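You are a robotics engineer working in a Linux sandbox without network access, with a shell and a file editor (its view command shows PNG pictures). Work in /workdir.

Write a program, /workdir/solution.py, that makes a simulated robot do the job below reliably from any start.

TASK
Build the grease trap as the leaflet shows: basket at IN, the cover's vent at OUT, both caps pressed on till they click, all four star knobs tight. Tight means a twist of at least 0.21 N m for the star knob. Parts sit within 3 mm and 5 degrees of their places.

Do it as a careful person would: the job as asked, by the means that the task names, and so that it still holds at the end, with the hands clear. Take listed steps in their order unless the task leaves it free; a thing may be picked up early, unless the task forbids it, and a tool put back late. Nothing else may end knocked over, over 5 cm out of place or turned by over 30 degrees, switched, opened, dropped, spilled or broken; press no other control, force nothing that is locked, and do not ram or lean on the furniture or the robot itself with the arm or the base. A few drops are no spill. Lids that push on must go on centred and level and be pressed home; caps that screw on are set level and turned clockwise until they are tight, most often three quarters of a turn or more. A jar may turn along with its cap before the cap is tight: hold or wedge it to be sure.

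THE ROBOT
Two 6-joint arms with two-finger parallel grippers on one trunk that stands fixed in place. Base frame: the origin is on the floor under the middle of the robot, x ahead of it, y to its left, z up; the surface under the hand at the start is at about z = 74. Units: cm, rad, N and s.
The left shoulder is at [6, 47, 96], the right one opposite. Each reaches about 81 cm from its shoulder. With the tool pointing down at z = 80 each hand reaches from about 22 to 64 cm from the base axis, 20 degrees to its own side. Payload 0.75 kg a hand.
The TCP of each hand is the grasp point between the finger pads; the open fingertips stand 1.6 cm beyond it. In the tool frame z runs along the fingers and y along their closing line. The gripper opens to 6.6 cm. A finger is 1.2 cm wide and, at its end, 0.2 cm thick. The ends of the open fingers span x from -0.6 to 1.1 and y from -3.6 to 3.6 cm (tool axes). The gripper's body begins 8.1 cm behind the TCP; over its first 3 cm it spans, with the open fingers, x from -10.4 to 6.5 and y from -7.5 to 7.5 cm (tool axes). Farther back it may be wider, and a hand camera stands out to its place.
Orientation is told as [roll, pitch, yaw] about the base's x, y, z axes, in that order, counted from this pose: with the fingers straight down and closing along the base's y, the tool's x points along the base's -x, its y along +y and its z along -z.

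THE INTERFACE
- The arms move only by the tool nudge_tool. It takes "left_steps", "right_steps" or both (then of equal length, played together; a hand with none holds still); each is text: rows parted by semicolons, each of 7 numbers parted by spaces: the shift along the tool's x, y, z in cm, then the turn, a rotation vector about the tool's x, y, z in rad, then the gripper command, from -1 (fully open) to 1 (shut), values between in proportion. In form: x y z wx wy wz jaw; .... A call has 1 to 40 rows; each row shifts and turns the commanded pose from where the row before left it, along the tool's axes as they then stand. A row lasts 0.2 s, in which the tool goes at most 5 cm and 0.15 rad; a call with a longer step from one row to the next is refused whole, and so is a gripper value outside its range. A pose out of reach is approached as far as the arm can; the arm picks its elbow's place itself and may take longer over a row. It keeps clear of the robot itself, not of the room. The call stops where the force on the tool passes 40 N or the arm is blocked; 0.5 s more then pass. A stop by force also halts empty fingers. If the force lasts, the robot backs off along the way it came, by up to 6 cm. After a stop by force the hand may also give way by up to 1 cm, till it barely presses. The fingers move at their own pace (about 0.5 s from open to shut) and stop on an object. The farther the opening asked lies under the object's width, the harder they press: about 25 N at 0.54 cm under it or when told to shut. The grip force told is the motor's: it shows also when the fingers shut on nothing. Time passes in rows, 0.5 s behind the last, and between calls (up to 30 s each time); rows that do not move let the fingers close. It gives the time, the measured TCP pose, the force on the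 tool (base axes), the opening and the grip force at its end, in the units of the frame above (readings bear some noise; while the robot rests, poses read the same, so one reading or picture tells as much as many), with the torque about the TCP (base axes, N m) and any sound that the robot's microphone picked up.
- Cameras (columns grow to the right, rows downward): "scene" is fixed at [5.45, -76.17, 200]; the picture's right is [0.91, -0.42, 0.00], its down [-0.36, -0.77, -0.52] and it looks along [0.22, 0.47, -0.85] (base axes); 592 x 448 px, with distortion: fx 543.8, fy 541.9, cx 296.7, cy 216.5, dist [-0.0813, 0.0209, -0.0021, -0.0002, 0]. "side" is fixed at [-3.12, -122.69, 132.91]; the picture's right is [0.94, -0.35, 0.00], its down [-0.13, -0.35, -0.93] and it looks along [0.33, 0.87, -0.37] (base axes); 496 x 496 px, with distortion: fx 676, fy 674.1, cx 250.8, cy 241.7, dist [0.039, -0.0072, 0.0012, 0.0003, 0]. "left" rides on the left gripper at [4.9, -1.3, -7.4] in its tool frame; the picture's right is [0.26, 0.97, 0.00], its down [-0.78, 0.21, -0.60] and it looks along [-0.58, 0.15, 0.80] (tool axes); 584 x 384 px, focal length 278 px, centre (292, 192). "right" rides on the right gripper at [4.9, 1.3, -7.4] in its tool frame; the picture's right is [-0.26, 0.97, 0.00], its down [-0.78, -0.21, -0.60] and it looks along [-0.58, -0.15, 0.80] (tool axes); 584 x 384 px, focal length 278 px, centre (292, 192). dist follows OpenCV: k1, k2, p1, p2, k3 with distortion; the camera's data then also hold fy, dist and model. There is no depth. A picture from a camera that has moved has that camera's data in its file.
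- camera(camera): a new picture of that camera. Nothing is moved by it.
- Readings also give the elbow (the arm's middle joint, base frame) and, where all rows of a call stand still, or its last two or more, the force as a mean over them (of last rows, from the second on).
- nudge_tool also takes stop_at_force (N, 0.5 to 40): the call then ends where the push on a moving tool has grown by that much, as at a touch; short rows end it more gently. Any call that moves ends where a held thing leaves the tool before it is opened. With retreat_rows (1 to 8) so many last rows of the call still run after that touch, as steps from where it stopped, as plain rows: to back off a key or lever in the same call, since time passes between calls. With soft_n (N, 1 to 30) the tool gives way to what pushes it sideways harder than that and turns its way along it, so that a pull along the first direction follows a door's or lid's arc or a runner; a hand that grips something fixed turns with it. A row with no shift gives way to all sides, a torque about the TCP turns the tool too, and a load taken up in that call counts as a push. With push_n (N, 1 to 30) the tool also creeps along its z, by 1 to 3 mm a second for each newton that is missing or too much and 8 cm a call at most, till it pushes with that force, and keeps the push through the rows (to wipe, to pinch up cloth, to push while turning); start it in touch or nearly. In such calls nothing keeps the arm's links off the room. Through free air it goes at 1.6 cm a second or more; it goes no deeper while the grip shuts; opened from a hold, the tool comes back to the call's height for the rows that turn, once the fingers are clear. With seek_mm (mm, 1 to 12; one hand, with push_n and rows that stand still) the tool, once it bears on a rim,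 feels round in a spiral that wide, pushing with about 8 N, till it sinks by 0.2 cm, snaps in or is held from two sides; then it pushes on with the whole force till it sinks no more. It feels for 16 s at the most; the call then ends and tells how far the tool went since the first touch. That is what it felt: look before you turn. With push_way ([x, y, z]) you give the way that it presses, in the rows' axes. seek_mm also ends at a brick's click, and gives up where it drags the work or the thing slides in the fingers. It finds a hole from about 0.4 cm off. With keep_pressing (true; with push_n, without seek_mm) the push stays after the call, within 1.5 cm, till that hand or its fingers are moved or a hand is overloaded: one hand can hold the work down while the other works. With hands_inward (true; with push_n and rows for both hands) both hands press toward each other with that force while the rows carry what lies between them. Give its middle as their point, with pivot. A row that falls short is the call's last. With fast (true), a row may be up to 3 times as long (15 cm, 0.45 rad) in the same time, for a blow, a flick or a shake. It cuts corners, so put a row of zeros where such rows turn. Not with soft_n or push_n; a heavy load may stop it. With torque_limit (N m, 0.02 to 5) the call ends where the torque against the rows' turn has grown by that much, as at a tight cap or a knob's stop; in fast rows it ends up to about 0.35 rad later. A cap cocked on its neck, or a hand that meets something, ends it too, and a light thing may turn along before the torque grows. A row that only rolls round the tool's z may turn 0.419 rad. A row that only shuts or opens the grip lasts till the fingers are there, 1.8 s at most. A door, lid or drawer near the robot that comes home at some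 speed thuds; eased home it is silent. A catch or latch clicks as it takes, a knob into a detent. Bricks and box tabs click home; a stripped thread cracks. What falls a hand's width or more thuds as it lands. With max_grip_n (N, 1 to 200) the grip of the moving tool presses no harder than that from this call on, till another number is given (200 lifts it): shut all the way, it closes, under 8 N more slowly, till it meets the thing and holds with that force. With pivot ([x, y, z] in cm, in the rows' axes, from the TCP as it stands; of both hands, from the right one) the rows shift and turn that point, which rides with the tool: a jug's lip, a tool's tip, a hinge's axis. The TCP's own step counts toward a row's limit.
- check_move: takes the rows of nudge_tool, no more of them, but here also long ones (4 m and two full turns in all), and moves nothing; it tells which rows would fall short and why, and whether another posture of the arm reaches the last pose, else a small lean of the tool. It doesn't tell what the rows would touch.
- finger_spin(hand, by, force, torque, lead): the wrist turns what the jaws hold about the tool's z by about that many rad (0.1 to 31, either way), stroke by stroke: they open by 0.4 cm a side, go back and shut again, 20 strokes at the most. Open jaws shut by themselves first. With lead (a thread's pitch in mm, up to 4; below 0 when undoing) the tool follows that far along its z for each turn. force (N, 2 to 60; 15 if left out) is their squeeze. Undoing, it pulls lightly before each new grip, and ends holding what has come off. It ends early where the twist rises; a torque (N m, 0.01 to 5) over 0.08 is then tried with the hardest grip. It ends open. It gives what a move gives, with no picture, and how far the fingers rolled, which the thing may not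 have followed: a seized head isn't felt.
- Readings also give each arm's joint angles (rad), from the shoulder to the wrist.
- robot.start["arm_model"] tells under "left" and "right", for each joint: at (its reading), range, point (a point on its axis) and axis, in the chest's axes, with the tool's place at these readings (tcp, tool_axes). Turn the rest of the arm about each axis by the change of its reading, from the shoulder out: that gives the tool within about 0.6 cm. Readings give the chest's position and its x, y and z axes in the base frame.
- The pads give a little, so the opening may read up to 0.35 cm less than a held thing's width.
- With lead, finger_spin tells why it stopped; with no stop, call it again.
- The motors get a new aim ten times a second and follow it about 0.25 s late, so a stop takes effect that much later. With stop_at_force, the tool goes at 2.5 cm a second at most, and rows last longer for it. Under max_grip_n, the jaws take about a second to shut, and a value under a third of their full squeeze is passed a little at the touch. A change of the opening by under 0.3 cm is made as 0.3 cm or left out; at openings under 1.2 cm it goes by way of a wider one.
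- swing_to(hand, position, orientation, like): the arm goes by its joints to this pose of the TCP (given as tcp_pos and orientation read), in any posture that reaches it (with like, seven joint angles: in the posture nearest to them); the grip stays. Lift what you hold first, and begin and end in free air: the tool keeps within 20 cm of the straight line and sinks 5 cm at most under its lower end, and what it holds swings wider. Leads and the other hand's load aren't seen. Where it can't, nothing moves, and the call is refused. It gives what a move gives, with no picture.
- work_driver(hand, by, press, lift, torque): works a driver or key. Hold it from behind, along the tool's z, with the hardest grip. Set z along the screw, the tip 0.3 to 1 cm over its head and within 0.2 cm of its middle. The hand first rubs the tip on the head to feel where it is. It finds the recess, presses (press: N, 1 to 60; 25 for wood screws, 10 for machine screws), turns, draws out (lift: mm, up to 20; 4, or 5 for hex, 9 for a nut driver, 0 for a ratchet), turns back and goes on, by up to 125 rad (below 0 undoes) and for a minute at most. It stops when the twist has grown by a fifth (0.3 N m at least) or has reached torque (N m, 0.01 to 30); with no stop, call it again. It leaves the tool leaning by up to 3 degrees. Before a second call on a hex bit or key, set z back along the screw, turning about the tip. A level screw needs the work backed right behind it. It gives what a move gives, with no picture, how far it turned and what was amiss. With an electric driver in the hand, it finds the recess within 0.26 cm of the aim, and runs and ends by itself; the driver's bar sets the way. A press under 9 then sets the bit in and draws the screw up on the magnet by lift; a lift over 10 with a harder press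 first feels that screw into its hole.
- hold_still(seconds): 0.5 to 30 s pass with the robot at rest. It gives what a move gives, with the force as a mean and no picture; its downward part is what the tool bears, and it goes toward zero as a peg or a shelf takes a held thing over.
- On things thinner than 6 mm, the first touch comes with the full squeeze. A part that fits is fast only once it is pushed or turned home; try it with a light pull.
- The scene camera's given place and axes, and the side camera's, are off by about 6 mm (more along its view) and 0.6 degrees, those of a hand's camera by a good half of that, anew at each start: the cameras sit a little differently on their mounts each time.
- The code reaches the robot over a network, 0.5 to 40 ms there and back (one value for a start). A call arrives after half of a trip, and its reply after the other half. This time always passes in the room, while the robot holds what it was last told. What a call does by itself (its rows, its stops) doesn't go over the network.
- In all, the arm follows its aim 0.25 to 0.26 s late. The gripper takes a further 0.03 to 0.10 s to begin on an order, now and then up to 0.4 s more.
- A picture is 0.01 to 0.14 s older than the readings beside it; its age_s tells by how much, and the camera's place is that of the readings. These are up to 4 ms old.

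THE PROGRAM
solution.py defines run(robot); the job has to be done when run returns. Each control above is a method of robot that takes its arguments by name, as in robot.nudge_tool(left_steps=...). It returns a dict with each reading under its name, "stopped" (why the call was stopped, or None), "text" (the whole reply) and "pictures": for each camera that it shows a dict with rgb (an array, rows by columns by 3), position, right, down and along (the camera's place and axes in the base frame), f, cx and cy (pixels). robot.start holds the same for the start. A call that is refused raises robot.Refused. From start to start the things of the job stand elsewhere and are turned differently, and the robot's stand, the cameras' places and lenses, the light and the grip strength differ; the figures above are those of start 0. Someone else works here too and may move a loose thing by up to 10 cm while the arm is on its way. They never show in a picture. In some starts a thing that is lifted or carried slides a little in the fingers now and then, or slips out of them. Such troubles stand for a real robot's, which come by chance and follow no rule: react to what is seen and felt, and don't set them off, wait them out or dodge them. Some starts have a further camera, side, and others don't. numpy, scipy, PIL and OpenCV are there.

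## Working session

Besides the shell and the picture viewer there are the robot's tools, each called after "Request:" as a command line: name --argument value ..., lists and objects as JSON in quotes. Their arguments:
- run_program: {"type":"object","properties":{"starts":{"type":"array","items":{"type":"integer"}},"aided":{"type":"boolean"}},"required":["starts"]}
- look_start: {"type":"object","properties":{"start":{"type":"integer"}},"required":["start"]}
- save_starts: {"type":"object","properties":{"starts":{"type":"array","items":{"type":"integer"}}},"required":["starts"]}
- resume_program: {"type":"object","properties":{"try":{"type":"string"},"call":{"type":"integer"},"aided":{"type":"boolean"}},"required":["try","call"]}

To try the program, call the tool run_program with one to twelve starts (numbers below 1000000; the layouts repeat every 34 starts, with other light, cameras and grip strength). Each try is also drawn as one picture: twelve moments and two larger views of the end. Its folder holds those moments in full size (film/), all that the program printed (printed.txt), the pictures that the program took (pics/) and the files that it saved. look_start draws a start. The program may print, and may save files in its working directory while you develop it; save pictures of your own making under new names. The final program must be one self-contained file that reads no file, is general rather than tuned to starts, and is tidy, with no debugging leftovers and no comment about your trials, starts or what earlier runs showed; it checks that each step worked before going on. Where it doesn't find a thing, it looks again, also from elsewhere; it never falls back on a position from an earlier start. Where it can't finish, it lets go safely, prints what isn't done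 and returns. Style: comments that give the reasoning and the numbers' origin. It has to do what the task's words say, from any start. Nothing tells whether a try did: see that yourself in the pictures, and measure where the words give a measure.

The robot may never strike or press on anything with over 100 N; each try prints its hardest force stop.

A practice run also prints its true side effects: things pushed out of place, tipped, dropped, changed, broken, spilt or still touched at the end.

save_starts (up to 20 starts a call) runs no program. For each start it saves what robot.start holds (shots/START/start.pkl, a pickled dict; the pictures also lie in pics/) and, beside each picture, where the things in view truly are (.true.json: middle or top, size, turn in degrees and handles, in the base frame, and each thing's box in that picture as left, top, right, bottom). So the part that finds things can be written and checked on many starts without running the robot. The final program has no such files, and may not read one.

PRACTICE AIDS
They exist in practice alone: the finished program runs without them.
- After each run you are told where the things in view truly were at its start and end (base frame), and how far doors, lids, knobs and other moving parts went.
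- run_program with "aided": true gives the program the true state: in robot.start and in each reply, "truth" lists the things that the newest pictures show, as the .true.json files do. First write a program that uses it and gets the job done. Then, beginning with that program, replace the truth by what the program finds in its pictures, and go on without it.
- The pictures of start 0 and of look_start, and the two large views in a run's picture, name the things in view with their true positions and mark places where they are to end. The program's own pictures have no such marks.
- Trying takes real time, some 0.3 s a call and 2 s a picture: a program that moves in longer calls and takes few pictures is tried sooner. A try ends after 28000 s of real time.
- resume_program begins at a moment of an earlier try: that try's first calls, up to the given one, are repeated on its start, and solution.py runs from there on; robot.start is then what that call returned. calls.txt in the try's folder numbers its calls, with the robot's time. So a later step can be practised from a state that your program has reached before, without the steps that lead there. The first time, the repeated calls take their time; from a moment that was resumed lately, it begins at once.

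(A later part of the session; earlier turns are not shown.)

```bash
cd /workdir && cat dev/m5_arm.py dev/m6_calib.py dev/ma_station.py
```

```text
from m4_vision import *
from m3_parts import *
# ======================================================================================
# The arms. Lengths and ranges are those of robot.start["arm_model"], the hand's from its pictures.
# ======================================================================================
DOWN = np.diag([-1.0, 1.0, -1.0])               # the tool's axes at orientation [0, 0, 0]
UPPER_ARM, FOREARM, HAND, KINK = 30.58, 30.0, 20.0, 0.1958
# The joints: waist, shoulder, elbow, forearm roll, wrist pitch, hand roll. The limits keep clear of the stops,
# of the stretched elbow and of the straight wrist, where small moves of the tool need large ones of the joints.
LOWEST = np.array([-2.0, -1.6, KINK + 0.40, -2.3, 0.22, -2.92])
HIGHEST = np.array([2.4, 1.14, 2.85, 2.3, 2.08, 2.92])
# Friction holds each joint this far (rad) behind its aim, as seen in slow moves to and fro.
PLAY = np.array([5.0, 11.8, 6.8, 2.3, 2.0, 4.5]) / 1000
STIFFNESS = np.array([100, 240, 200, 30, 110, 20])      # N m per rad, as seen in pressing on a board
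OPEN = 6.6


def chain(side, q):
    """The tool's pose, and a point on and the way of each joint's axis; side is 1 for right, -1 for left."""
    waist = rot(Z * side * q[0])
    shoulder = np.array([6, -47 * side, 96.0])
    elbow = shoulder + waist @ [UPPER_ARM * np.sin(q[1] + KINK), 0, UPPER_ARM * np.cos(q[1] + KINK)]
    forearm = waist @ rot(Y * (q[1] + q[2])) @ rot(Z * side * q[3])
    wrist = elbow + FOREARM * forearm[:, 2]
    hand = forearm @ rot(Y * q[4]) @ rot(Z * side * q[5])
    axes = [side * Z, waist[:, 1], waist[:, 1], side * forearm[:, 2], forearm[:, 1], side * hand[:, 2]]
    return (frame(hand, wrist + HAND * hand[:, 2]), np.array([shoulder, shoulder, elbow, wrist, wrist, wrist]),
            np.array(axes))


def angles(side, T):
    """Joint angles, elbow up, for tool poses (..., 4, 4); beyond reach the elbow comes out straight."""
    wrist = T[..., :3, 3] - HAND * T[..., :3, 2] - [6, -47 * side, 96]
    length = np.linalg.norm(wrist, axis=-1)
    waist = np.arctan2(wrist[..., 1], wrist[..., 0])
    lean = np.arctan2(np.hypot(wrist[..., 0], wrist[..., 1]), wrist[..., 2])
    upper, fore = (np.arccos(np.clip((a * a + length ** 2 - b * b) / (2 * a * length), -1, 1))
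                   for a, b in ((UPPER_ARM, FOREARM), (FOREARM, UPPER_ARM)))
    c, s = np.cos(waist)[..., None], np.sin(waist)[..., None]
    out, across, up = c * T[..., 0, :3] + s * T[..., 1, :3], c * T[..., 1, :3] - s * T[..., 0, :3], T[..., 2, :3]
    c, s = np.cos(lean + fore)[..., None], np.sin(lean + fore)[..., None]
    under, along = c * out - s * up, s * out + c * up
    return np.stack([side * waist, lean - upper - KINK, upper + fore + KINK,
                     side * np.arctan2(across[..., 2], under[..., 2]), np.arccos(np.clip(along[..., 2], -1, 1)),
                     side * np.arctan2(along[..., 1], -along[..., 0])], -1)


def finger_outline(side, opening, z, x0, x1, inner, outer):
    return [(x, side * (opening / 2 + y), z) for x, y in ((x1, inner), (x1, outer), (x0, outer), (x0, inner))]


# Cross sections of a finger: z, x from and to, and its inner and outer face counted from the pad.
FINGER = ((1.59, -0.03, 0.98, 0, 0.11), (-3.0, -1.7, 1.85, 0.457, 2.24), (-4.3, -2.3, 2.4, 0.55, 2.95),
          (-6.6, -2.65, 2.65, 0.7, 2.95))


def finger_solids(opening):
    return [Solid(finger_outline(s, opening, *a), finger_outline(s, opening, *b), drawn=False)
            for s in BOTH for a, b in zip(FINGER, FINGER[1:])]


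def finger_tips(opening):
    """The tapered ends of the fingers, by which a hand's camera finds its own place on the hand."""
    solids = finger_solids(opening)[::3]
    return Shape(solids, 0.15, [line for s in solids for line in (*zip(*s.ends), s.ends[0][[0, 3]])])


def finger_balls():
    """The shut fingers as balls (x, y, z, radius), as wide at their ends as the pads are."""
    balls, z = [], 1.5
    sections = np.array(FINGER)[::-1].T
    while z > -7.5:
        x0, x1, inner, outer = (np.interp(z, sections[0], column) for column in sections[1:])
        x0, x1, r = min(x0, -0.6), max(x1, 1.1), max(outer - inner, 0.2) / 2
        balls += [(x, s * (inner + r), z, r) for s in BOTH
                  for x in np.linspace(x0 + r, x1 - r, int((x1 - x0) / max(2 * r, 0.45)) + 1)]
        z -= max(1.5 * r, 0.35)
    return np.array(balls)


FINGER_BALLS = finger_balls()
# Behind the fingers: their rail, the camera, the bracket opposite it, and the wrist.
BODY_BALLS = np.array([(x, y, -10.0, 2.1) for x in (-1.3, 1.3) for y in np.linspace(-5.6, 5.6, 5)]
                      + [(4.7, y, z, 2.1) for y in (-1.5, 1.5) for z in (-8.4, -11.0)]
                      + [(x, y, -11.0, 2.9) for x in (-7.7, -4.5) for y in (-2.2, 2.2)] + [(-8, 0, -14, 3.3)]
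                      + [(0, 0, z, 4.0) for z in (-13.5, -17.0, -20.5)])


def hand_balls(opening):
    return np.vstack([FINGER_BALLS + np.outer(np.sign(FINGER_BALLS[:, 1]), [0, opening / 2, 0, 0]), BODY_BALLS])


def placed(balls, poses):
    """Balls at each of these poses: (..., balls, 4)."""
    points = balls[:, :3] @ np.swapaxes(poses[..., :3, :3], -1, -2) + poses[..., None, :3, 3]
    return np.concatenate([points, np.broadcast_to(balls[:, 3:], points.shape[:-1] + (1,))], -1)


# Ways of looking: straight down and from up to 60 degrees aside, each in 16 rolls.
GAZES = np.array([frame(rot(lean * DEG * rot(Z * way) @ X) @ DOWN @ rot(Z * roll))
                  for lean, ways in ((0, 1), (15, 6), (30, 12), (45, 16), (60, 16))
                  for way in np.arange(ways) * 2 * np.pi / ways for roll in np.arange(16) * np.pi / 8])


class Arm:
    """One arm. The motors' readings are off by a few degrees, but by the same few all through a run:
    with `offsets` added they give the true joint angles `q` and the true pose `tool`."""

    def __init__(self, robot, name):
        self.robot, self.name, self.side = robot, name, 1 if name == "right" else -1
        self.shoulder = np.array([6, -47 * self.side, 96.0])
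        self.offsets, self.calibrated = np.zeros(6), False
        self.lag = np.zeros(6)                  # how far each joint's aim is ahead of the joint
        self.jaw = OPEN                         # the opening asked for
        self.held = self.hold = None            # the thing in the fingers, and its pose in the tool's frame
        self.width = 0.0                        # the opening at which the fingers met it
        self.clicked = False                    # whether a catch was heard since this was last reset
        self.note(robot.start)
        self.target = self.q
        self.told_mount = inv(self.read) @ View(robot.start["pictures"][name]).pose
        self.mount = self.told_mount

    def note(self, reply):
        self.reply = reply
        self.listen(reply)
        orientation = Rotation.from_euler("xyz", reply[self.name + "_orientation"]).as_matrix()
        self.read = frame(orientation @ DOWN, reply[self.name + "_tcp_pos"])
        self.opening = reply[self.name + "_opening"]
        self.force, self.torque = (np.array(reply[self.name + key]) for key in ("_ft_force", "_torque"))

    def listen(self, reply):
        heard = " ".join(line for line in reply["text"].splitlines() if line.startswith("heard"))
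        for sound in re.findall("snap|click|pop", heard):           # a cap pops as it comes off again
            self.clicked = sound != "pop"

    @property
    def q(self):
        return angles(self.side, self.read) + self.offsets

    @property
    def tool(self):
        return chain(self.side, self.q)[0]

    def joints(self, T):
        return angles(self.side, T)

    def margin(self, T):
        """How far (rad) the joints are from their limits at these poses; below 0 they are out of reach."""
        q = self.joints(T) - self.offsets
        return np.minimum(q - LOWEST, HIGHEST - q).min(-1)

    def viewpoints(self, spot, distance):
        """Tool poses in reach that show the spot between the fingertips, 11 degrees above the picture's middle."""
        poses = shift(spot) @ GAZES @ shift(-distance * Z) @ turn(-0.2 * X) @ inv(self.mount)
        return poses[self.margin(poses) > 0.1]

    def balls(self, path):
        """The arm and what it holds, as balls, at each of these postures."""
        hand = hand_balls(self.opening if self.held else max(self.opening, self.jaw))
        if self.held:
            hand = np.vstack([hand, placed(self.held.kind.balls, self.hold)])
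        tools, points, _ = zip(*(chain(self.side, q) for q in path))
        shares = np.linspace(0, 1, 5, endpoint=False)[:, None]
        links = [np.vstack([a + shares * (b - a) for a, b in (p[1:3], p[2:4])])[2:] for p in points]
        return np.concatenate([placed(hand, np.array(tools)), np.pad(links, ((0, 0), (0, 0), (0, 1)),
                                                                     constant_values=4.0)], 1)

    def picture(self):
        reply = self.robot.camera(camera=self.name)
        self.listen(reply)
        view = View(reply["pictures"][self.name])
        self.read = view.pose @ inv(self.told_mount)
        view.arm, view.read, view.opening = self, self.read, self.opening
        self.pose_view(view)
        return view

    def pose_view(self, view):
        """Give a picture of this arm its true camera pose, and blank out the fingers."""
        view.tool = chain(self.side, angles(self.side, view.read) + self.offsets)[0]
        view.pose = view.tool @ self.mount
        view.free[:] = True
        view.blank([apply(view.tool, solid.corners) for solid in finger_solids(view.opening)], 3)

    def send(self, rows, **options):
        """Rows of shift and turn, at most 40 to a call, till one is stopped."""
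        jaw = 1 - 2 * self.jaw / OPEN
        lines = [" ".join(f"{v:.5f}" for v in (*row, jaw)) for row in rows]
        for k in range(0, len(lines), 40):
            try:
                self.note(self.robot.nudge_tool(**{self.name + "_steps": ";".join(lines[k:k + 40])}, **options))
            except self.robot.Refused as refusal:
                raise Setback(f"a move was refused: {refusal}") from None
            if self.reply["stopped"]:
                self.take_stock()
                return False
        return True

    def wind_up(self, force, torque=(0, 0, 0)):
        """How far each joint's aim has to lead for the tool to exert this."""
        tool, points, axes = chain(self.side, self.q)
        return (np.cross(axes, tool[:3, 3] - points) @ force / 100 + axes @ torque) / STIFFNESS

    def take_stock(self):
        """Once the robot has shifted its aim by itself, only the motors' torques tell where that lies."""
        lead = self.wind_up(-self.force, -self.torque)
        self.lag = np.clip(lead, -PLAY, PLAY)
        self.target = self.q + (lead - self.lag) * [1, 1, 1, 0, 1, 0]       # the rolls' torques are mostly noise

    def follow(self, path, pace=3.0, bound=False, **options):
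        """Go through joint angles at `pace` cm a row. Each joint's aim leads by the play on the side it moves
        to; so the tool arrives within about a millimetre instead of a centimetre. A hand that is `bound` by
        what it touches goes on from its last target, else its push would add up. False if it was stopped."""
        start = self.target if bound else self.q
        path = np.array([start, *path])
        lags, last = [self.lag], start
        for q in path[1:]:
            moves = np.abs(q - last) > 0.0008           # half a step of the encoders
            lags.append(np.where(moves, np.sign(q - last) * PLAY, lags[-1]))
            last = np.where(moves, q, last)
        aims = path - self.offsets + lags
        # Time the rows by the larger of the tool's way and turn; the last ones slow down, so nothing overshoots.
        poses = [chain(self.side, q)[0] for q in aims]
        gaps = [max(norm(b[:3, 3] - a[:3, 3]) / pace, norm(rotvec(inv(a) @ b)) / (0.045 * pace), 1e-6)
                for a, b in zip(poses, poses[1:])]
        times = np.r_[0, np.cumsum(gaps)]
        ends = [t for t in (0.45, times[-1] - 0.6, times[-1] - 0.15) if 0 < t < times[-1] > 1.2] + [times[-1]]
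        if times[-1] > 1.2:
            ends = [*np.linspace(ends[0], ends[1], int(ends[1] - ends[0]) + 2), *ends[2:]]
        rows, pose = [], poses[0]
        for t in ends:
            aim = chain(self.side, [np.interp(t, times, column) for column in aims.T])[0]
            step = inv(pose) @ aim
            parts = int(max(norm(step[:3, 3]) / 4.9, norm(rotvec(step)) / 0.148)) + 1
            spin = rotvec(step) / parts
            rows += [np.r_[rot(-k * spin) @ step[:3, 3] / parts, spin] for k in range(parts)]
            pose = aim
        done = self.send(rows + [np.zeros(6)], **options)
        # A joint that has not stirred has taken up only as much play as its aim has moved.
        stuck = (np.abs(self.q - start) < 0.002) & (np.abs(path - start).max(0) < 0.02)
        if done:
            self.lag = np.clip(lags[-1] + stuck * (path[-1] - self.q), -PLAY, PLAY)
            self.target = path[-1] + lags[-1] - self.lag
        return done

    def move(self, *poses, bound=False, **options):
        """Straight lines through these poses."""
        poses = lines_through(chain(self.side, self.target)[0] if bound else self.tool, *poses)
        if self.margin(poses[-1]) < -0.15:
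            raise Setback(f"the {self.name} arm does not reach that far")
        return self.follow(self.joints(poses), bound=bound, **options)

    def move_toward(self, T, **options):
        """Go straight toward a pose, as far as the arm reaches."""
        poses = lines_through(self.tool, T, every=0.3)
        reached = poses[self.margin(poses) > -0.1]
        return not len(reached) or self.move(reached[-1], **options)

    def settle(self, T, within=0.08, point=(0, 0, 0)):
        """Correct the pose till this point of the tool is within so many cm of its place."""
        for _ in range(4):
            if norm(apply(self.tool, point) - apply(T, point)) < within and norm(rotvec(inv(T) @ self.tool)) < 0.01:
                break
            self.follow([self.joints(T)], pace=1.0)

    def push(self, force, **options):
        """Press straight down with this force."""
        lower = chain(self.side, self.joints(shift(-0.5 * Z) @ self.tool) - self.offsets)[0]
        self.send([np.zeros(6)] * 10, push_n=force, push_way=unit((inv(self.read) @ lower)[:3, 3]).tolist(), **options)
        self.take_stock()

    def press_till_click(self):
        """Bear down ever harder, up to the 30 N that a push fit may need, and take the load off again. Each joint's
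        aim leads by what its own share of the force winds it up; a straight way down would push sideways too."""
        start = self.tool
        for force in np.arange(6, 37, 5):
            if self.clicked:
                break
            q = self.joints(shift((self.tool - start)[2, 3] * Z) @ start)
            self.follow([q + self.wind_up(-force * Z)], pace=1.0, bound=True)
        self.ease()

    def ease(self):
        """Aim at where the hand is, so that it no longer presses on anything."""
        self.follow([self.q], pace=1.0, bound=True)

    def still_holds(self):
        return self.opening > max(0.6 * self.width, self.width - 0.8)

    def grip(self, opening):
        self.jaw = opening
        self.send([np.zeros(6)] * 2)


def lines_through(*poses, every=1.5):
    """Poses along straight lines through these, the first left out."""
    out = []
    for A, B in zip(poses, poses[1:]):
        step = step_to(A, B)
        n = int(max(norm(step[:3]) / every, norm(step[3:]) / (0.07 * every))) + 1
        out += [moved(A, step * (k + 1) / n) for k in range(n)]
    return np.array(out)
from m5_arm import *
# ======================================================================================
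# Calibration: what the motors' readings are off by, from how things at rest look out of several postures.
# ======================================================================================


def loosened(info, floor):
    """Information that is nowhere surer than the covariance `floor` allows."""
    return info @ np.linalg.inv(np.eye(6) + floor @ info)


def find_fingers(view, opening):
    """A hand's camera sees its own fingers, and so where it truly sits. That is 0.35 cm off its told place,
    and twice that along its view; from so near, such steps are too large for a single search."""
    tips, cov, along = finger_tips(opening), spread(0.35, 0.35, 0.35, 0.35), view.pose[:3, 2]
    fits = [fit(tips, view.pose @ shift(step) @ inv(view.pose), cov, [view], keep=1)
            for step in product((-0.3, 0.3), (-0.3, 0.3), np.arange(-1.8, 1.9, 0.6))]
    best = max(filter(None, fits), key=lambda found: found.share)
    return refine(tips, best.pose, np.eye(4), cov + block_diag(0.3 * np.outer(along, along), np.zeros((3, 3))), [view], ())


class Calibration:
    """Least squares over both arms' joint offsets and camera mounts and the poses of some landmarks."""

    def __init__(self, arms):
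        self.arms, self.marks, self.sightings = arms, [], []
        self.mounts = []
        for arm in arms:
            found = find_fingers(View(arm.robot.start["pictures"][arm.name], arm.told_mount), arm.opening)
            arm.mount = inv(found.pose) @ arm.told_mount
            self.mounts.append((arm.mount, np.linalg.inv(found.cov + spread(0.03, 0.03, 0.1, 0.1))))
        self.solve()

    def add_mark(self, shape, pose, cov):
        self.marks.append(SimpleNamespace(shape=shape, pose=pose, first=pose, sure=np.linalg.inv(cov)))
        self.solve()
        return self.marks[-1]

    def slopes(self, view, mark):
        """The camera's pose, and how each unknown moves the landmark as this camera places it."""
        arm, at = view.arm, mark.pose[:3, 3]
        tool, points, axes = chain(arm.side, angles(arm.side, view.read) + arm.offsets)
        camera, R = tool @ arm.mount, tool[:3, :3]
        J = np.zeros((6, 24 + 6 * len(self.marks)))
        k, m = 12 * self.arms.index(arm), 24 + 6 * [other is mark for other in self.marks].index(True)
        J[:, k:k + 6] = np.c_[np.cross(axes, at - points), axes].T
        J[:3, k + 6:k + 9] = R
        J[:, k + 9:k + 12] = np.c_[np.cross(R.T, at - camera[:3, 3]), R.T].T
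        J[:, m:m + 6] = -np.eye(6)
        return camera, J

    def solve(self):
        for _ in range(4):
            priors = []
            for arm, (mount, sure) in zip(self.arms, self.mounts):
                priors += [(np.diag(1 / (np.array([2, 2, 2, 3, 3, 3]) * DEG) ** 2), -arm.offsets),
                           (sure, step_to(arm.mount, mount))]
            priors += [(mark.sure, step_to(mark.pose, mark.first)) for mark in self.marks]
            A, b = block_diag(*(sure for sure, _ in priors)), np.concatenate([sure @ off for sure, off in priors])
            for seen in self.sightings:
                camera, J = self.slopes(seen, seen.mark)
                off, sure = step_to(camera @ seen.pose, seen.mark.pose), in_axes(seen.sure, camera)
                sure = sure / (1 + seen.doubt / 20)         # a wrong fit soon counts for little
                seen.doubt = off @ in_axes(seen.sure, camera) @ off
                A, b = A + J.T @ sure @ J, b + J.T @ sure @ off
            self.cov = np.linalg.inv(A)
            steps = iter((self.cov @ b).reshape(-1, 6))
            for arm in self.arms:
                arm.offsets, arm.mount = arm.offsets + next(steps), moved(arm.mount, next(steps))
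            for mark in self.marks:
                mark.pose = moved(mark.pose, next(steps))

    def look_for(self, mark, view, others=()):
        """Fit a landmark within what is still unknown."""
        view.arm.pose_view(view)
        J = self.slopes(view, mark)[1]
        cov = J @ self.cov @ J.T + spread(0.15, 0.15, 0.3, 0.3)
        return fit(mark.shape, mark.pose, cov, [view], others, starts=200 if cov[0, 0] + cov[1, 1] > 2 else 48)

    def add(self, mark, view, found):
        back = inv(view.pose)
        # The arm's model itself is good to about half a millimetre and a tenth of a degree.
        sure = in_axes(loosened(found.info, spread(0.05, 0.05, 0.1, 0.1)), back)
        self.sightings.append(SimpleNamespace(mark=mark, arm=view.arm, read=view.read, pose=back @ found.pose,
                                              sure=sure, doubt=0.0))
        self.solve()
from m9_plan import *
# ======================================================================================
# Stations. Neither arm reaches all over the tank from above, so the tank is drawn to where they do.
# ======================================================================================
UPRIGHT_REACH = 56.5                            # from the shoulder, for a hand that turns a knob without leaning


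def level_poses(places):
    """Poses on the table for rows of x, y and yaw."""
    poses = np.tile(np.eye(4), (len(places), 1, 1))
    poses[:, :3, :3] = Rotation.from_rotvec(np.outer(places[:, 2], Z)).as_matrix()
    poses[:, :3, 3] = np.c_[places[:, :2], np.full(len(places), STAND)]
    return poses


def place_of(T):
    return np.array([T[0, 3], T[1, 3], yaw_of(T)])


def haul(a, b):
    """How far the tank's ends travel between places."""
    return np.linalg.norm((b - a)[..., :2], axis=-1) + 13 * np.abs(wrap((b - a)[..., 2]))


class Stations(Planner):
    def leeway(self, places):
        """How far the tank at these places is from meeting a loose thing, or from leaving the table."""
        points = np.vstack([apply(thing.pose, thing.kind.balls[:, :3]) for thing in self.things
                            if thing is not self.tank and thing.seat is None])
        points = points[np.abs(points[:, 1]) < 36]
        half = np.c_[np.where(points[:, 2] > TABLE + 6, 15.6, 13), np.where(points[:, 2] > TABLE + 11, 9.9, 8)]
        poses = level_poses(places)
        gaps = [(np.abs((points - part[:, None, :3, 3]) @ part[:, :3, :2]) - half).max(2).min(1)
                for part in np.array_split(poses, len(poses) // 200 + 1)]
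        feet = placed(np.array([(x * 13, y * 8, 0, 0) for x, y in product(BOTH, BOTH)], float), poses)
        return np.minimum(np.concatenate(gaps) - 1.2, self.on_table(feet).min(1) + 1.0)

    def rate_stations(self):
        """List the places where the tank can stand, and what each step would cost with the tank there."""
        places = np.mgrid[33:60:1.5, -14:17:1.5, -np.pi:np.pi - 0.01:np.pi / 18].reshape(3, -1).T
        self.stations = places[self.leeway(places) > 0]
        things = []
        for step in STEPS:
            things.append(self.choose(step, things))
        self.station_costs = np.array([self.rate(thing, step) for thing, step in zip(things, STEPS)]).T

    def rate(self, thing, step):
        poses = level_poses(self.stations)
        grasps, turns, seats = GRASPS[thing.name], thing.kind.turns, poses @ step.seat
        reach = np.min([np.linalg.norm(seats[:, :2, 3] - arm.shoulder[:2], axis=1) for arm in self.arms], 0)
        turning = (thing.name == "star knob") * np.interp(reach - UPRIGHT_REACH, (-2, 0, 0.1), (0, 0.3, 3.0))
        if thing.built_in:
            return 4 * turning
        alike = np.array([thing.pose @ turn(Z * k * 2 * np.pi / turns) for k in range(turns)])
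        own = grasps.costs + self.crowding(thing, self.tank.pose @ step.seat, np.arange(len(grasps.costs)),
                                           [(self.tank.shape, self.tank.pose)])
        fitting, best = np.flatnonzero(own < own.min() + (0.01 if turns > 2 else 2)), np.inf
        for arm in self.arms:
            takes = self.usable(arm, thing, alike, self.rise_for(thing)).min(0)
            # A part can be set down and taken anew, but there is little room for that where both arms reach.
            detour = np.inf if "plate" in thing.name else 2.5 if np.isfinite(takes).any() and thing.name != "cover" else 5
            takes = own[fitting] + np.minimum(takes[fitting], detour)
            good = np.argsort(takes)[:80]
            puts = np.vstack([self.grasp_costs(arm, thing, part, step.clear, fitting[good])
                              for part in np.array_split(seats, 8)])
            best = np.minimum(best, (1.5 * puts + takes[good]).min(1))
        beside = (np.abs(((thing.middle - poses[:, :3, 3])[:, None] @ poses[:, :3, :2])[:, 0]) - (13, 9.9)).max(1)
        best += 0.1 * np.maximum(9 - beside, 0) * (thing.middle[2] < TABLE + 8)        # the hand needs room by the part
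        return np.minimum(best + turning, 12)

    def best_station(self, costs):
        """Where the tank should go for steps with these costs, with at most one more move to come; None to stay."""
        def effort(a, b):
            return 1.3 + 0.03 * haul(a, b)

        places, here, totals = self.stations, place_of(self.tank.pose), costs.sum(1)
        for k in range(1, costs.shape[1]):
            tails = costs[:, k:].sum(1)
            later = np.argsort(tails)[:30]
            totals = np.minimum(totals, costs[:, :k].sum(1) + (effort(places[:, None], places[later]) + tails[later]).min(1))
        nearest, best = np.argmin(haul(here, places)), np.argmin(totals + effort(here, places))
        if haul(here, places[nearest]) > 3 or totals[best] + effort(here, places[best]) < totals[nearest]:
            return places[best]

    def station_for(self, thing, step, test):
        """The best station for a part's step at which the test raises no setback; None if the tank is there."""
        costs, here = self.station_costs[:, STEPS.index(step):].copy(), self.tank.pose
        costs[:, 0] = self.rate(thing, step)
        for _ in range(8):
            goal = self.best_station(costs)
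            self.set_tank(here if goal is None else level_poses(goal[None])[0])
            try:
                test()
                return goal
            except Setback as setback:
                costs[haul(place_of(self.tank.pose), self.stations) < 6, 0] += 8
                reason = setback
            finally:
                self.set_tank(here)
        raise reason

    def way_to(self, goal):
        """Places of the tank, a cm apart, that lead to the goal: straight, or with a turn at a roomy spot."""
        here, ways = place_of(self.tank.pose), []
        for angle in wrap(goal[2] - here[2]) + np.array([-2 * np.pi, 0, 2 * np.pi]):
            end = np.r_[goal[:2], here[2] + angle]
            spots = np.mgrid[38:57:2.0, -10:13:2.0].reshape(2, -1).T
            if abs(angle) < 4.5:
                ways += [[here, end]] + [[here, np.r_[spot, here[2]], np.r_[spot, end[2]], end] for spot in spots]

        def filled(corners, every):
            return np.vstack([here, *(np.linspace(a, b, int(norm((b - a) * [1, 1, 13]) / every) + 2)[1:]
                                      for a, b in zip(corners, corners[1:]))])

        def cost(places):
            return (np.linalg.norm(np.diff(places, axis=0) * [1, 1, 13], axis=1).sum()
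                    + 30 * np.maximum(0.5 - self.leeway(places), 0).sum())

        def strain(places):
            own = GRASPS[self.tank.name].costs
            best = np.min([self.grasp_costs(arm, self.tank, level_poses(places), 0) + own for arm in self.arms], (0, 2))
            return 6 * np.clip(best - 0.7, 0, 4).sum()

        costs, best = [cost(filled(corners, 2.5)) for corners in ways], (np.inf,)
        for k in np.argsort(costs):
            if costs[k] < best[0]:
                best = min(best, (costs[k] + strain(filled(ways[k], 2.5)), k))
        return filled(ways[best[1]], 1.0)

    def best_pinch(self, places):
        """The arm and grasp that draw the tank farthest along these places, and through how many of them."""
        thing, poses, best = self.tank, level_poses(places), (-np.inf,)
        loose = [(other.shape, other.pose) for other in self.things if other is not thing and other.seat is None]
        # A pinch bears little torque. The table's friction acts on the tank as on a ring of 8 cm radius.
        drag = unit(np.gradient(places, axis=0) * [1, 1, 8])
        levers = (poses[:, None] @ GRASPS[thing.name].poses)[..., :2, 3] - places[:, None, :2]
        torques = np.abs(8 * drag[:, 2:] - levers[..., 0] * drag[:, 1:2] + levers[..., 1] * drag[:, :1])
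        for arm in self.arms:
            first = self.usable(arm, thing, poses[:1], 0)[0] + self.own_costs(thing)
            chosen = np.flatnonzero(np.isfinite(first))
            if len(chosen):
                costs = self.grasp_costs(arm, thing, poses, 0, chosen) + 0.06 * torques[:, chosen]
                costs += [self.crowding(thing, pose, chosen, loose) for pose in poses]
                # Each cm gained is worth a little, and arriving saves a new grasp.
                worth = (0.06 * np.arange(len(poses)) + (np.arange(len(poses)) == len(poses) - 1))[:, None]
                worth = worth - np.maximum.accumulate(costs) - 0.3 * first[chosen]
                worth[:min(3, len(poses) - 1)] = -np.inf
                last, k = np.unravel_index(np.argmax(worth), worth.shape)
                best = max(best, (worth[last, k], arm, chosen[k], last + 1), key=lambda pinch: pinch[0])
        if best[0] == -np.inf:
            raise Setback(f"neither hand can draw the {thing.name} on")
        return best[1:]
```

```bash
cd /workdir && cat dev/m9_plan.py dev/mb_handle.py dev/me_main.py
```

```text
from m8_world import *
# ======================================================================================
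# Planning: which grasp serves both where a part lies and where it has to go, and where the tank should stand.
# ======================================================================================
BACK = 4.5                                      # the hand comes in and leaves along its fingers, from this far


class Step:
    """A part and its seat in the tank's frame. Counted from there upward, it first meets its guides at `mouth`
    and is clear of the tank at `clear`. A knob is turned clockwise by `twist` to start its thread."""

    def __init__(self, name, x, y, z, mouth, clear, twist=0.0):
        self.name, self.seat, self.mouth, self.clear = name, shift(x, y, z), mouth, clear
        self.turns = [np.eye(4), turn(-twist * Z)] if twist else [np.eye(4)]
        count = 12 if twist else KINDS[name].turns
        self.seats = np.array([self.seat @ turn(Z * k * 2 * np.pi / count) for k in range(count)])


# In the leaflet's order.
STEPS = [Step("basket", CRADLE, 0, 0.2, 12.6, 14.3),
         *(Step(name, x, 0, 0.2, 12.6, 15.0) for name, x in zip(("weir plate", "scum plate") * 2, SLOTS)),
         Step("inlet pipe", -NOTCH, 0, 6.2, 6.6, 8.4), Step("outlet tee", NOTCH, 0, 6.2, 6.6, 13.0),
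         Step("rodding cap", VENT, 0, 10.1, 0.7, 4.0), Step("cover", 0, 0, RIM, 1.4, 3.5),
         *(Step("star knob", x, y, RIM + LID, 0.9, 2.8, twist=0.6) for x, y in STUDS),
         Step("vent cap", VENT, 0, RIM + 0.85, 1.0, 2.8)]


def pinches(points, closings, along, width, most, beyond=(0.0,), cost=0.0):
    """Grasps that close on a point along one of these axes. The fingers point `along`, leaned by up to `most`
    degrees round the closing axis, and the point lies so many cm beyond the TCP. The first of each is best."""
    grasps = []
    for point, closing, lean, depth, s in product(points, closings, np.arange(-most, most + 1, 7.5), beyond, BOTH):
        z = rot(closing * lean * DEG) @ along
        grasps.append((frame(np.c_[np.cross(s * closing, z), s * closing, z], point - depth * z), width,
                       cost + 0.06 * norm(np.subtract(point, points[0])) + 0.6 * abs(depth - beyond[0])))
    return grasps


def bar_pinches(points, across, width, height, beyond):
    """Grasps on a level bar. For more reach the hand may roll round the bar and pinch it corner to corner."""
    rolls = [(roll, rot(np.cross(across, Z) * roll)) for roll in np.array([0, -10, 10, -20, 20, -30, 30]) * DEG]
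    return [grasp for roll, R in rolls
            for grasp in pinches(points, [R @ across], R @ -Z, width * np.cos(roll) + height * abs(np.sin(roll)),
                                 45, [beyond], 2.5 * abs(roll))]


def round_z(count, start=0.0):
    return [rot(Z * (start + k * np.pi / count)) @ X for k in range(count)]


class Grasps:
    """Tool poses in a part's frame, with the width that the fingers meet and what speaks against each."""

    def __init__(self, name, grasps, spare=1.5):
        poses, widths, costs = (np.array(column) for column in zip(*grasps))
        openings = np.minimum(widths + spare, OPEN)
        balls = np.array([placed(hand_balls(opening), pose) for opening, pose in zip(openings, poses)])
        gaps = -SHAPES[name].depth(balls[..., :3].reshape(-1, 3)).reshape(len(poses), -1) - balls[..., 3]
        free = gaps.min(1) > 0.2                # the open hand has to fit round the part itself
        self.poses, self.widths, self.costs, self.openings, self.balls = (
            a[free] for a in (poses, widths, costs, openings, balls))


TOP_EDGE = pinches([(0, y, 11.3) for y in (0, -2, 2, -4, 4)], [X], -Z, 0.4, 45, [0.2])
GRASPS = {
    "tank": Grasps("tank", [grasp for x, y in product(BOTH, BOTH)
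                            for grasp in pinches([(x * NOTCH, y * 4.9, 11.6)], [X], -Z, 0.3, 30, [0.2])], 1.8),
    "closed tank": Grasps("closed tank", bar_pinches([(0, 0, RIM + 3.5)], Y, 1.36, 1.05, 0.0)),
    "basket": Grasps("basket", bar_pinches([(0, y, 11.25) for y in (0, -2, 2)], X, 1.2, 1.1, 0.3)),
    "weir plate": Grasps("weir plate", TOP_EDGE, 1.4),
    "scum plate": Grasps("scum plate", TOP_EDGE, 1.4),
    "inlet pipe": Grasps("inlet pipe", pinches([(0, y, 5.5) for y in (0, -1, 1)], [X], -Z, 1.1, 45, [0.7, 1.0])
                         + pinches([(x, 0, 2.6) for x in (-1.8, 1.8)], [Y], -Z, 3.2, 180, [0.3, 0.9], 0.6)),
    "outlet tee": Grasps("outlet tee",
                         pinches([(RISER, 0, z) for z in (2.6, 3.6, 1.0)], [Y], -Z, 3.2, 180, [0.2, 0.8])
                         + pinches([(0, y, 5.5) for y in (0, -1.6, 1.6)], [X], -Z, 1.1, 90, [0.7])
                         + pinches([(RISER, 0, z) for z in (-1.0, -3.0)], round_z(8), -Z, 3.2, 180, [0.5], 0.3)),
    "rodding cap": Grasps("rodding cap", pinches([(0, 0, 1.55)], round_z(6), -Z, 3.66, 45, [0.9, 1.15])),
    "vent cap": Grasps("vent cap", pinches([(0, 0, 0.95)], round_z(6), -Z, 2.84, 45, [0.9, 1.1, 1.3])),
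    "star knob": Grasps("star knob", pinches([(0, 0, 1.1)], round_z(3, np.pi / 6), -Z, 2.75, 45, [0.8, 1.0, 1.2])),
    "cover": Grasps("cover", bar_pinches([(0.1, 0, 3.5)], Y, 1.36, 1.05, 0.0)),
}


class Planner(World):
    def grasp_costs(self, arm, thing, poses, rise, chosen=None):
        """For a thing at each of these poses, the cost of each grasp as far as the arm's reach decides:
        it has to come in along the fingers and to rise this far. Infinite where it cannot."""
        grasps = GRASPS[thing.name]
        tools = poses[:, None] @ grasps.poses[slice(None) if chosen is None else chosen]
        lean = np.arccos(np.clip(-tools[..., 2, 2], -1, 1))
        costs = np.full(lean.shape, np.inf)
        steep = lean < 58 * DEG
        tools = tools[steep]
        margin = np.min([arm.margin(T) for T in (tools, tools @ shift(-BACK * Z), shift(rise * Z) @ tools)], 0)
        costs[steep] = np.where(margin > 0.02, 0.9 * lean[steep] ** 2 + 2.5 * np.maximum(0.3 - margin, 0)
                                + 0.04 * np.abs(arm.joints(tools)[:, 5]), np.inf)
        return costs

    def crowding(self, thing, pose, chosen, others):
        """What it costs that the open hand comes near to other things in these grasps; infinite if it meets one."""
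        grasps = GRASPS[thing.name]
        balls = placed(grasps.balls[chosen].reshape(-1, 4), pose).reshape(len(chosen), -1, 4)
        back = np.pad(-(pose @ grasps.poses[chosen])[:, None, :3, 2], ((0, 0), (0, 0), (0, 1)))
        gaps = self.gaps(np.concatenate([balls + cm * back for cm in (0, 1.5, BACK)], 1), others)
        least = gaps.min(1)
        return np.where(least > 0.08, 12 * (np.maximum(1 - gaps, 0) ** 2).mean(1) + 2 * np.maximum(0.5 - least, 0), np.inf)

    def usable(self, arm, thing, poses, rise, chosen=None):
        """The whole cost of each grasp for the thing at each of these poses."""
        costs, others = self.grasp_costs(arm, thing, poses, rise, chosen), self.others(thing)
        index = np.arange(costs.shape[1]) if chosen is None else np.asarray(chosen)
        for pose, row in zip(poses, costs):
            reached = np.flatnonzero(np.isfinite(row))
            if len(reached):
                row[reached] += self.crowding(thing, pose, index[reached], others)
        return costs

    def rise_for(self, thing):
        """How far a thing has to be lifted to come free."""
        heights = np.arange(1.5, 15, 1.0)
        gaps = self.gaps(placed(thing.kind.balls, np.array([shift(h * Z) @ thing.pose for h in heights])),
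                         self.others(thing)).min(1)
        return heights[np.argmax(gaps > min(0.9, gaps.max() - 0.01))]

    def own_costs(self, thing):
        """What speaks against each grasp in itself, and for being like one that has failed."""
        grasps = GRASPS[thing.name]
        return grasps.costs + sum(1.5 * np.exp(-np.linalg.norm(grasps.poses - grasps.poses[k], axis=(1, 2)) ** 2 / 2)
                                  for k in thing.misses)

    def choose(self, step, without=()):
        """The loose part for a step that is easiest to take."""
        def cost(thing):
            return min((self.usable(arm, thing, thing.pose[None], 3.0)[0] + self.own_costs(thing)).min()
                       for arm in self.arms)

        loose = [thing for thing in self.named(step.name) if thing not in without]
        return min(loose, key=cost) if len(loose) > 1 else loose[0]

    def plan(self, thing, step):
        """The next move of a part: (arm, grasp, pose to put it at, whether that is its seat in the tank).
        Where no grasp serves at both ends, the part is first set down so that it can be taken anew."""
        own, goals, best = self.own_costs(thing), self.tank.pose @ step.seats, (np.inf,)
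        takes = {arm: self.usable(arm, thing, thing.pose[None], self.rise_for(thing))[0] + own for arm in self.arms}
        puts = {arm: 1.5 * np.max([self.usable(arm, thing, goals @ way, step.clear) for way in step.turns], 0)
                for arm in self.arms}
        for arm in self.arms:
            costs = takes[arm] + puts[arm]
            goal, grasp = np.unravel_index(np.argmin(costs), costs.shape)
            best = min(best, (costs[goal, grasp], arm, grasp, goals[goal], True), key=lambda plan: plan[0])
        if best[0] > 2.6 and "plate" not in thing.name:             # a plate does not stand by itself
            best = min(best, self.plan_stop(thing, takes, {arm: puts[arm].min(0) + own for arm in self.arms}),
                       key=lambda plan: plan[0])
        if best[0] > 9:
            raise Setback(f"no grasp reaches the {thing.name} and its place")
        return best[1:]

    def resting_places(self, thing):
        """Poses in which a thing would lie steadily: on the table, on one board or on the cover."""
        kind, others = thing.kind, self.others(thing)
        rests = [rest for rest in kind.rests if abs(tilt_of(rest) - 58 * DEG) < 0.04 or abs(rest[2, 1]) > 0.9
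                 ] if thing.name == "outlet tee" else [np.eye(4)]
        turned = np.array([turn(Z * yaw) @ rest for rest in rests
                           for yaw in np.arange(0, 2 * np.pi / kind.turns - 0.01, np.pi / 6)])
        pitch = 3.0 if kind.shape.radius > 3 else 2.0
        poses = []
        for support in [None, *self.named("rack", "board", "closed tank")]:
            if support:
                top = support.shape.solids[0].corners.max(0)
                cells = np.mgrid[-top[0]:top[0]:pitch, -top[1]:top[1]:pitch, top[2]:top[2] + 1]
                spots = apply(support.pose, cells.reshape(3, -1).T)
            else:
                spots = np.mgrid[25:62:pitch, -60:60:pitch, TABLE:TABLE + 1].reshape(3, -1).T
            for spot in spots:
                at = shift(spot) @ turned
                points = placed(kind.balls, at)[..., :3] - spot
                feet = spot + np.where(points[..., 2:] < 0.4, points, 0) * (0.2 if thing.name == "cover" else 1)
                if support:
                    inside = (top[:2] - np.abs(apply(inv(support.pose), feet)[..., :2])).min(-1)
                else:
                    inside = np.min([self.on_table(feet), *(-board.shape.depth(
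                        apply(inv(board.pose), feet + 0.4 * Z).reshape(-1, 3)).reshape(len(at), -1)
                        for board in self.named("rack", "board"))], 0)
                poses += list(at[inside.min(1) > 1.0])
        poses = np.array(poses)
        balls = placed(kind.balls, poses)       # its underside is raised, so that the support does not count
        balls[..., 2] = np.maximum(balls[..., 2], balls[..., 2].min(1, keepdims=True) + 1.5)
        return poses[self.gaps(balls, others).min(1) > 1.3]

    def on_table(self, points):
        """How far points lie inside the part of the table that is known for sure: where things have lain."""
        return -(points[..., :2] @ self.table[:, :2].T + self.table[:, 2]).max(-1)

    def plan_stop(self, thing, takes, puts):
        """The best place to set a thing down between a grasp that takes it and one that builds it in."""
        places, best = self.resting_places(thing), (np.inf,)
        for first, second in product(takes, puts):
            pairs = [(arm, costs, np.argsort(costs)[:min(60, np.isfinite(costs).sum())])
                     for arm, costs in ((first, takes[first]), (second, puts[second]))]
            if not len(places) or not all(len(chosen) for _, _, chosen in pairs):
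                continue
            hopes = sum((self.grasp_costs(arm, thing, places, 3.0, chosen) + costs[chosen]).min(1)
                        for arm, costs, chosen in pairs) + 0.01 * np.linalg.norm(places[:, :3, 3] - thing.middle, axis=1)
            for k in np.argsort(hopes)[:40]:
                if hopes[k] + 1.0 < best[0]:
                    down, up = (self.usable(arm, thing, places[[k]], 3.0, chosen)[0] + costs[chosen]
                                for arm, costs, chosen in pairs)
                    best = min(best, (down.min() + up.min() + 1.0, first, pairs[0][2][np.argmin(down)], places[k], False),
                               key=lambda plan: plan[0])
        return best
from ma_station import *
# ======================================================================================
# Handling: locating a thing closely, taking it, drawing it along and setting it down.
# ======================================================================================
SEEN = 0.36                                     # right fits find 0.42 to 0.8 of the edges, wrong ones under 0.3


class Handler(Stations):
    def free_arms(self):
        return [arm for arm in self.arms if not arm.held]

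    def close_views(self, thing):
        """Two pictures of where a thing should be, 30 degrees apart, from as near as shows all of it."""
        spot = thing.middle
        arm = min(self.free_arms(), key=lambda arm: norm(spot - arm.shoulder))
        distance = min(15 + 1.5 * thing.shape.radius, 35)
        self.make_way(arm, spot)
        first = self.look_down(arm, spot, distance, thing)
        return [first, self.look_down(arm, spot, distance, thing, first)]

    def floors(self, thing):
        """The heights at which a thing may lie."""
        on_cover = self.tank.name == "closed tank" and thing is not self.tank
        return [LYING] + [self.tank.pose[2, 3] + RIM + LID] * on_cover

    def besides(self, thing):
        """The things that stay where they are if this one is moved."""
        return self.others(thing, *(other for other in self.things if thing is self.tank and other.seat is not None))

    def recognise(self, thing, views, hint):
        """Set a thing's pose from pictures that show it about where the hint says. False if they do not."""
        near, small = apply(hint, thing.shape.middle), thing.shape.radius < 3
        found = fit(thing.shape, hint, spread(0.5, 0.4, 2, 3), views, self.others(thing))
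        others, floor = self.besides(thing), min(self.floors(thing), key=lambda floor: abs(floor - near[2]))
        if not found or found.share < 0.45 or small:        # small things fit almost anywhere, and either way up
            found = (find(thing.kind, views, others, near, hint, floor)
                     or find(thing.kind, views[::-1], others, near, None, floor) or found)
        if not found or found.share < (0.55 if small else SEEN):
            return False
        # What lies about level does so exactly, unless the pictures clearly say otherwise.
        if tilt_of(found.pose) < 12 * DEG:
            loose, upright = (fit(thing.shape, T, spread(0.3, 0.3, tilt, 5), views, others) for T, tilt in (
                (found.pose, 3), (flat(*found.pose[:3, 3], yaw_of(found.pose)), 0.2)))
            found = upright if upright and loose and upright.score > 0.85 * loose.score else found
        self.set_pose(thing, found.pose)
        return True

    def locate(self, thing):
        """Look at a thing where it should be; if it is not there, search the table from there outward."""
        if self.recognise(thing, self.close_views(thing), thing.pose):
            return
        last = thing.pose
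        for view in self.sweep(self.free_arms(), thing.middle):
            for floor in self.floors(thing):
                found = find(thing.kind, [view], self.besides(thing), floor=floor)
                if found:
                    self.set_pose(thing, found.pose)
                    if self.recognise(thing, self.close_views(thing), thing.pose):
                        return
                    self.set_pose(thing, last)
        raise Setback(f"the {thing.name} is nowhere to be seen")

    def take(self, arm, thing, grasp):
        """Close the fingers on a thing, after a last look from just behind the grasp."""
        grasps = GRASPS[thing.name]
        grip, width = grasps.poses[grasp], grasps.widths[grasp]
        self.make_way(arm, thing.middle)
        arm.jaw = grasps.openings[grasp]
        self.go(arm, thing.pose @ grip @ shift(-BACK * Z))
        found = fit(thing.shape, thing.pose, spread(0.2, 0.06, 0.5, 1.5), [self.picture(arm)], self.others(thing))
        if not found or found.share < 0.3:      # from so near a dark part shows few of its edges
            thing.misses.append(grasp)
            raise Setback(f"the {thing.name} is no longer where it was")
        if thing is self.tank:
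            self.set_tank(found.pose)
        else:
            thing.pose = found.pose
        tool = thing.pose @ grip
        arrived = arm.move(tool @ shift(-3.2 * Z), tool, pace=1.3)
        if arrived:
            arm.settle(tool, 0.12)
            arm.grip(0.0)
        if not arrived or not max(width - 0.45, 0.12) < arm.opening < width + 0.45:
            opening = arm.opening
            thing.misses.append(grasp)
            self.release(arm)
            raise Setback(f"the fingers missed the {thing.name}: they stand {opening:.1f} cm apart")
        arm.held, arm.hold, arm.width, thing.seat = thing, inv(arm.tool) @ thing.pose, arm.opening, None
        arm.hold[1, 3] -= apply(arm.hold, grip[:3, 3])[1]           # the fingers draw it to their middle

    def lift(self, arm):
        """Raise the held thing till it is free, as far as the arm reaches."""
        if not arm.move_toward(shift(self.rise_for(arm.held) * Z) @ arm.tool, pace=1.3) or not arm.still_holds():
            raise Setback(f"the {arm.held.name} did not come up")

    def release(self, arm):
        """Open the fingers by 0.7 cm a side, or by twice that if there is room, and draw them back."""
        arm.ease()
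        thing, others, arm.held = arm.held, self.others(), None
        if thing:
            self.set_pose(thing, level(thing.pose, STAND) if thing is self.tank else thing.pose)
        narrow, wide = np.minimum(arm.opening + np.array([1.4, 2.8]), OPEN)
        arm.grip(wide if self.gaps(placed(hand_balls(wide), arm.tool), others).min() > 0.4 else narrow)
        arm.move_toward(arm.tool @ shift(-BACK * Z), pace=1.5)

    def drag(self, goal):
        """Draw the tank to a station by an end wall or the cover's handle, with as many grasps as that needs."""
        tank = self.tank
        for hauls in range(0 if goal is None else 9):
            self.locate(tank)
            if haul(place_of(tank.pose), goal) < max(1.5, hauls) or hauls == 8:
                return
            places = self.way_to(goal)
            arm, grasp, count = self.best_pinch(places)
            self.go(self.other(arm), PARKED)
            self.take(arm, tank, grasp)
            poses = shift((tank.pose[2, 3] - STAND) * Z) @ level_poses(places[1:count])
            tools = poses @ inv(level(tank.pose, tank.pose[2, 3])) @ arm.tool
            if arm.follow(arm.joints(tools), pace=1.5):
                arm.settle(tools[-1], 0.3)
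            self.release(arm)
from md_knob import *
# ======================================================================================
# The job.
# ======================================================================================
TRIES = 7


class Builder(Inserter):
    def __init__(self, robot):
        super().__init__(robot)
        self.done = 0                           # how many of the steps are done
        self.part = self.source = None          # the part of the step in hand, and where it was taken from

    def check(self, thing, step):
        """See how a part stands; one that is about its seat is measured against the tank."""
        def is_built_in():
            if thing.seat is not None and self.nearest_seat(thing, step)[1] < 1.5:
                self.confirm(thing, step, self.close_views(thing))
            return thing.built_in

        if not is_built_in():
            self.locate(thing)
            is_built_in()

    def work(self, step):
        """Go on with a step from wherever it stands."""
        self.part = thing = self.part or self.choose(step)
        for lap in range(6):
            arm = next((arm for arm in self.arms if arm.held), None)
            if not arm and not thing.built_in:
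                self.check(thing, step)
            if thing.built_in:
                if step.name == "star knob":
                    self.drag(self.station_for(thing, step, lambda: stroke_range(self, thing)))
                    Screwing(self, thing).finish()
                elif step.name.endswith("cap") and not thing.clicked:
                    self.press(thing)
                return self.absorb(thing)
            if arm:
                margins = [arm.margin(np.array([T, shift(step.clear * Z) @ T]) @ way @ inv(arm.hold)).min()
                           for T in self.tank.pose @ step.seats for way in step.turns]
                self.insert(arm, step, step.seats[np.argmax(np.reshape(margins, (len(step.seats), -1)).min(1))])
                continue
            if lap == 0:                        # else the part has been set down to suit the tank as it stands
                self.drag(self.station_for(thing, step, lambda: self.plan(thing, step)))
            arm, grasp, pose, final = self.plan(thing, step)
            self.take(arm, thing, grasp)
            self.source = thing.pose
            self.lift(arm)
            if final:
                self.insert(arm, step, min(step.seats, key=lambda seat: norm(self.tank.pose @ seat - pose)))
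            else:
                self.set_down(arm, pose)
        raise Setback(f"the {thing.name} keeps being set down")

    def recover(self, put_back):
        """After a setback: get the hands free of the things, and see where the tank now is."""
        for arm in self.arms:
            thing = arm.held
            if thing is self.tank or thing and not arm.still_holds():
                self.release(arm)
                if thing is not self.tank:
                    self.set_pose(thing, self.fallen(thing))
            elif thing:
                self.fit_held(arm, self.picture(arm))
                if self.nearest_seat(thing, STEPS[self.done])[1] < 0:
                    self.release(arm)
                    thing.clicked = arm.clicked
                    continue
                self.lift(arm)
                self.go(arm, shift(4 * Z) @ self.source @ inv(arm.hold))
                if put_back:
                    self.set_down(arm, self.source)
            elif self.room(arm, [arm.q])[0] < 1.0:
                self.release(arm)
        self.locate(self.tank)

    def fallen(self, thing):
        """Where a thing comes to rest if it falls straight down."""
        poses = np.array([shift(-cm * Z) @ thing.pose for cm in np.arange(0, 50, 0.2)])
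        gaps = self.gaps(placed(thing.kind.balls, poses), self.others(thing)).min(1)
        return poses[max(np.argmax(gaps < min(gaps[0], 0) - 0.25) - 2, 0)]

    def build(self):
        for step in STEPS[self.done:]:
            for attempt in range(TRIES):
                try:
                    if attempt:
                        self.recover(put_back=attempt % 2 == 0)
                    self.work(step)
                    break
                except Setback as setback:
                    print(f"{step.name}: {setback}")
            else:
                raise Setback(f"{TRIES} tries were in vain")
            self.done, self.part, self.source = self.done + 1, None, None

    def withdraw(self):
        """Put back what is still in a hand, and take both hands clear."""
        for arm in self.arms:
            try:
                if arm.held:
                    self.recover(put_back=True)
                self.go(arm, PARKED)
            except Setback as setback:
                print(f"the {arm.name} arm stays where it is: {setback}")


def run(robot):
    builder = Builder(robot)
    try:
        builder.look_round()
        builder.rate_stations()
        builder.build()
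        print("The grease trap is built.")
    except Setback as setback:
        print(f"Given up: {setback}. Not done: {', '.join(step.name for step in STEPS[builder.done:])}.")
    builder.withdraw()
```

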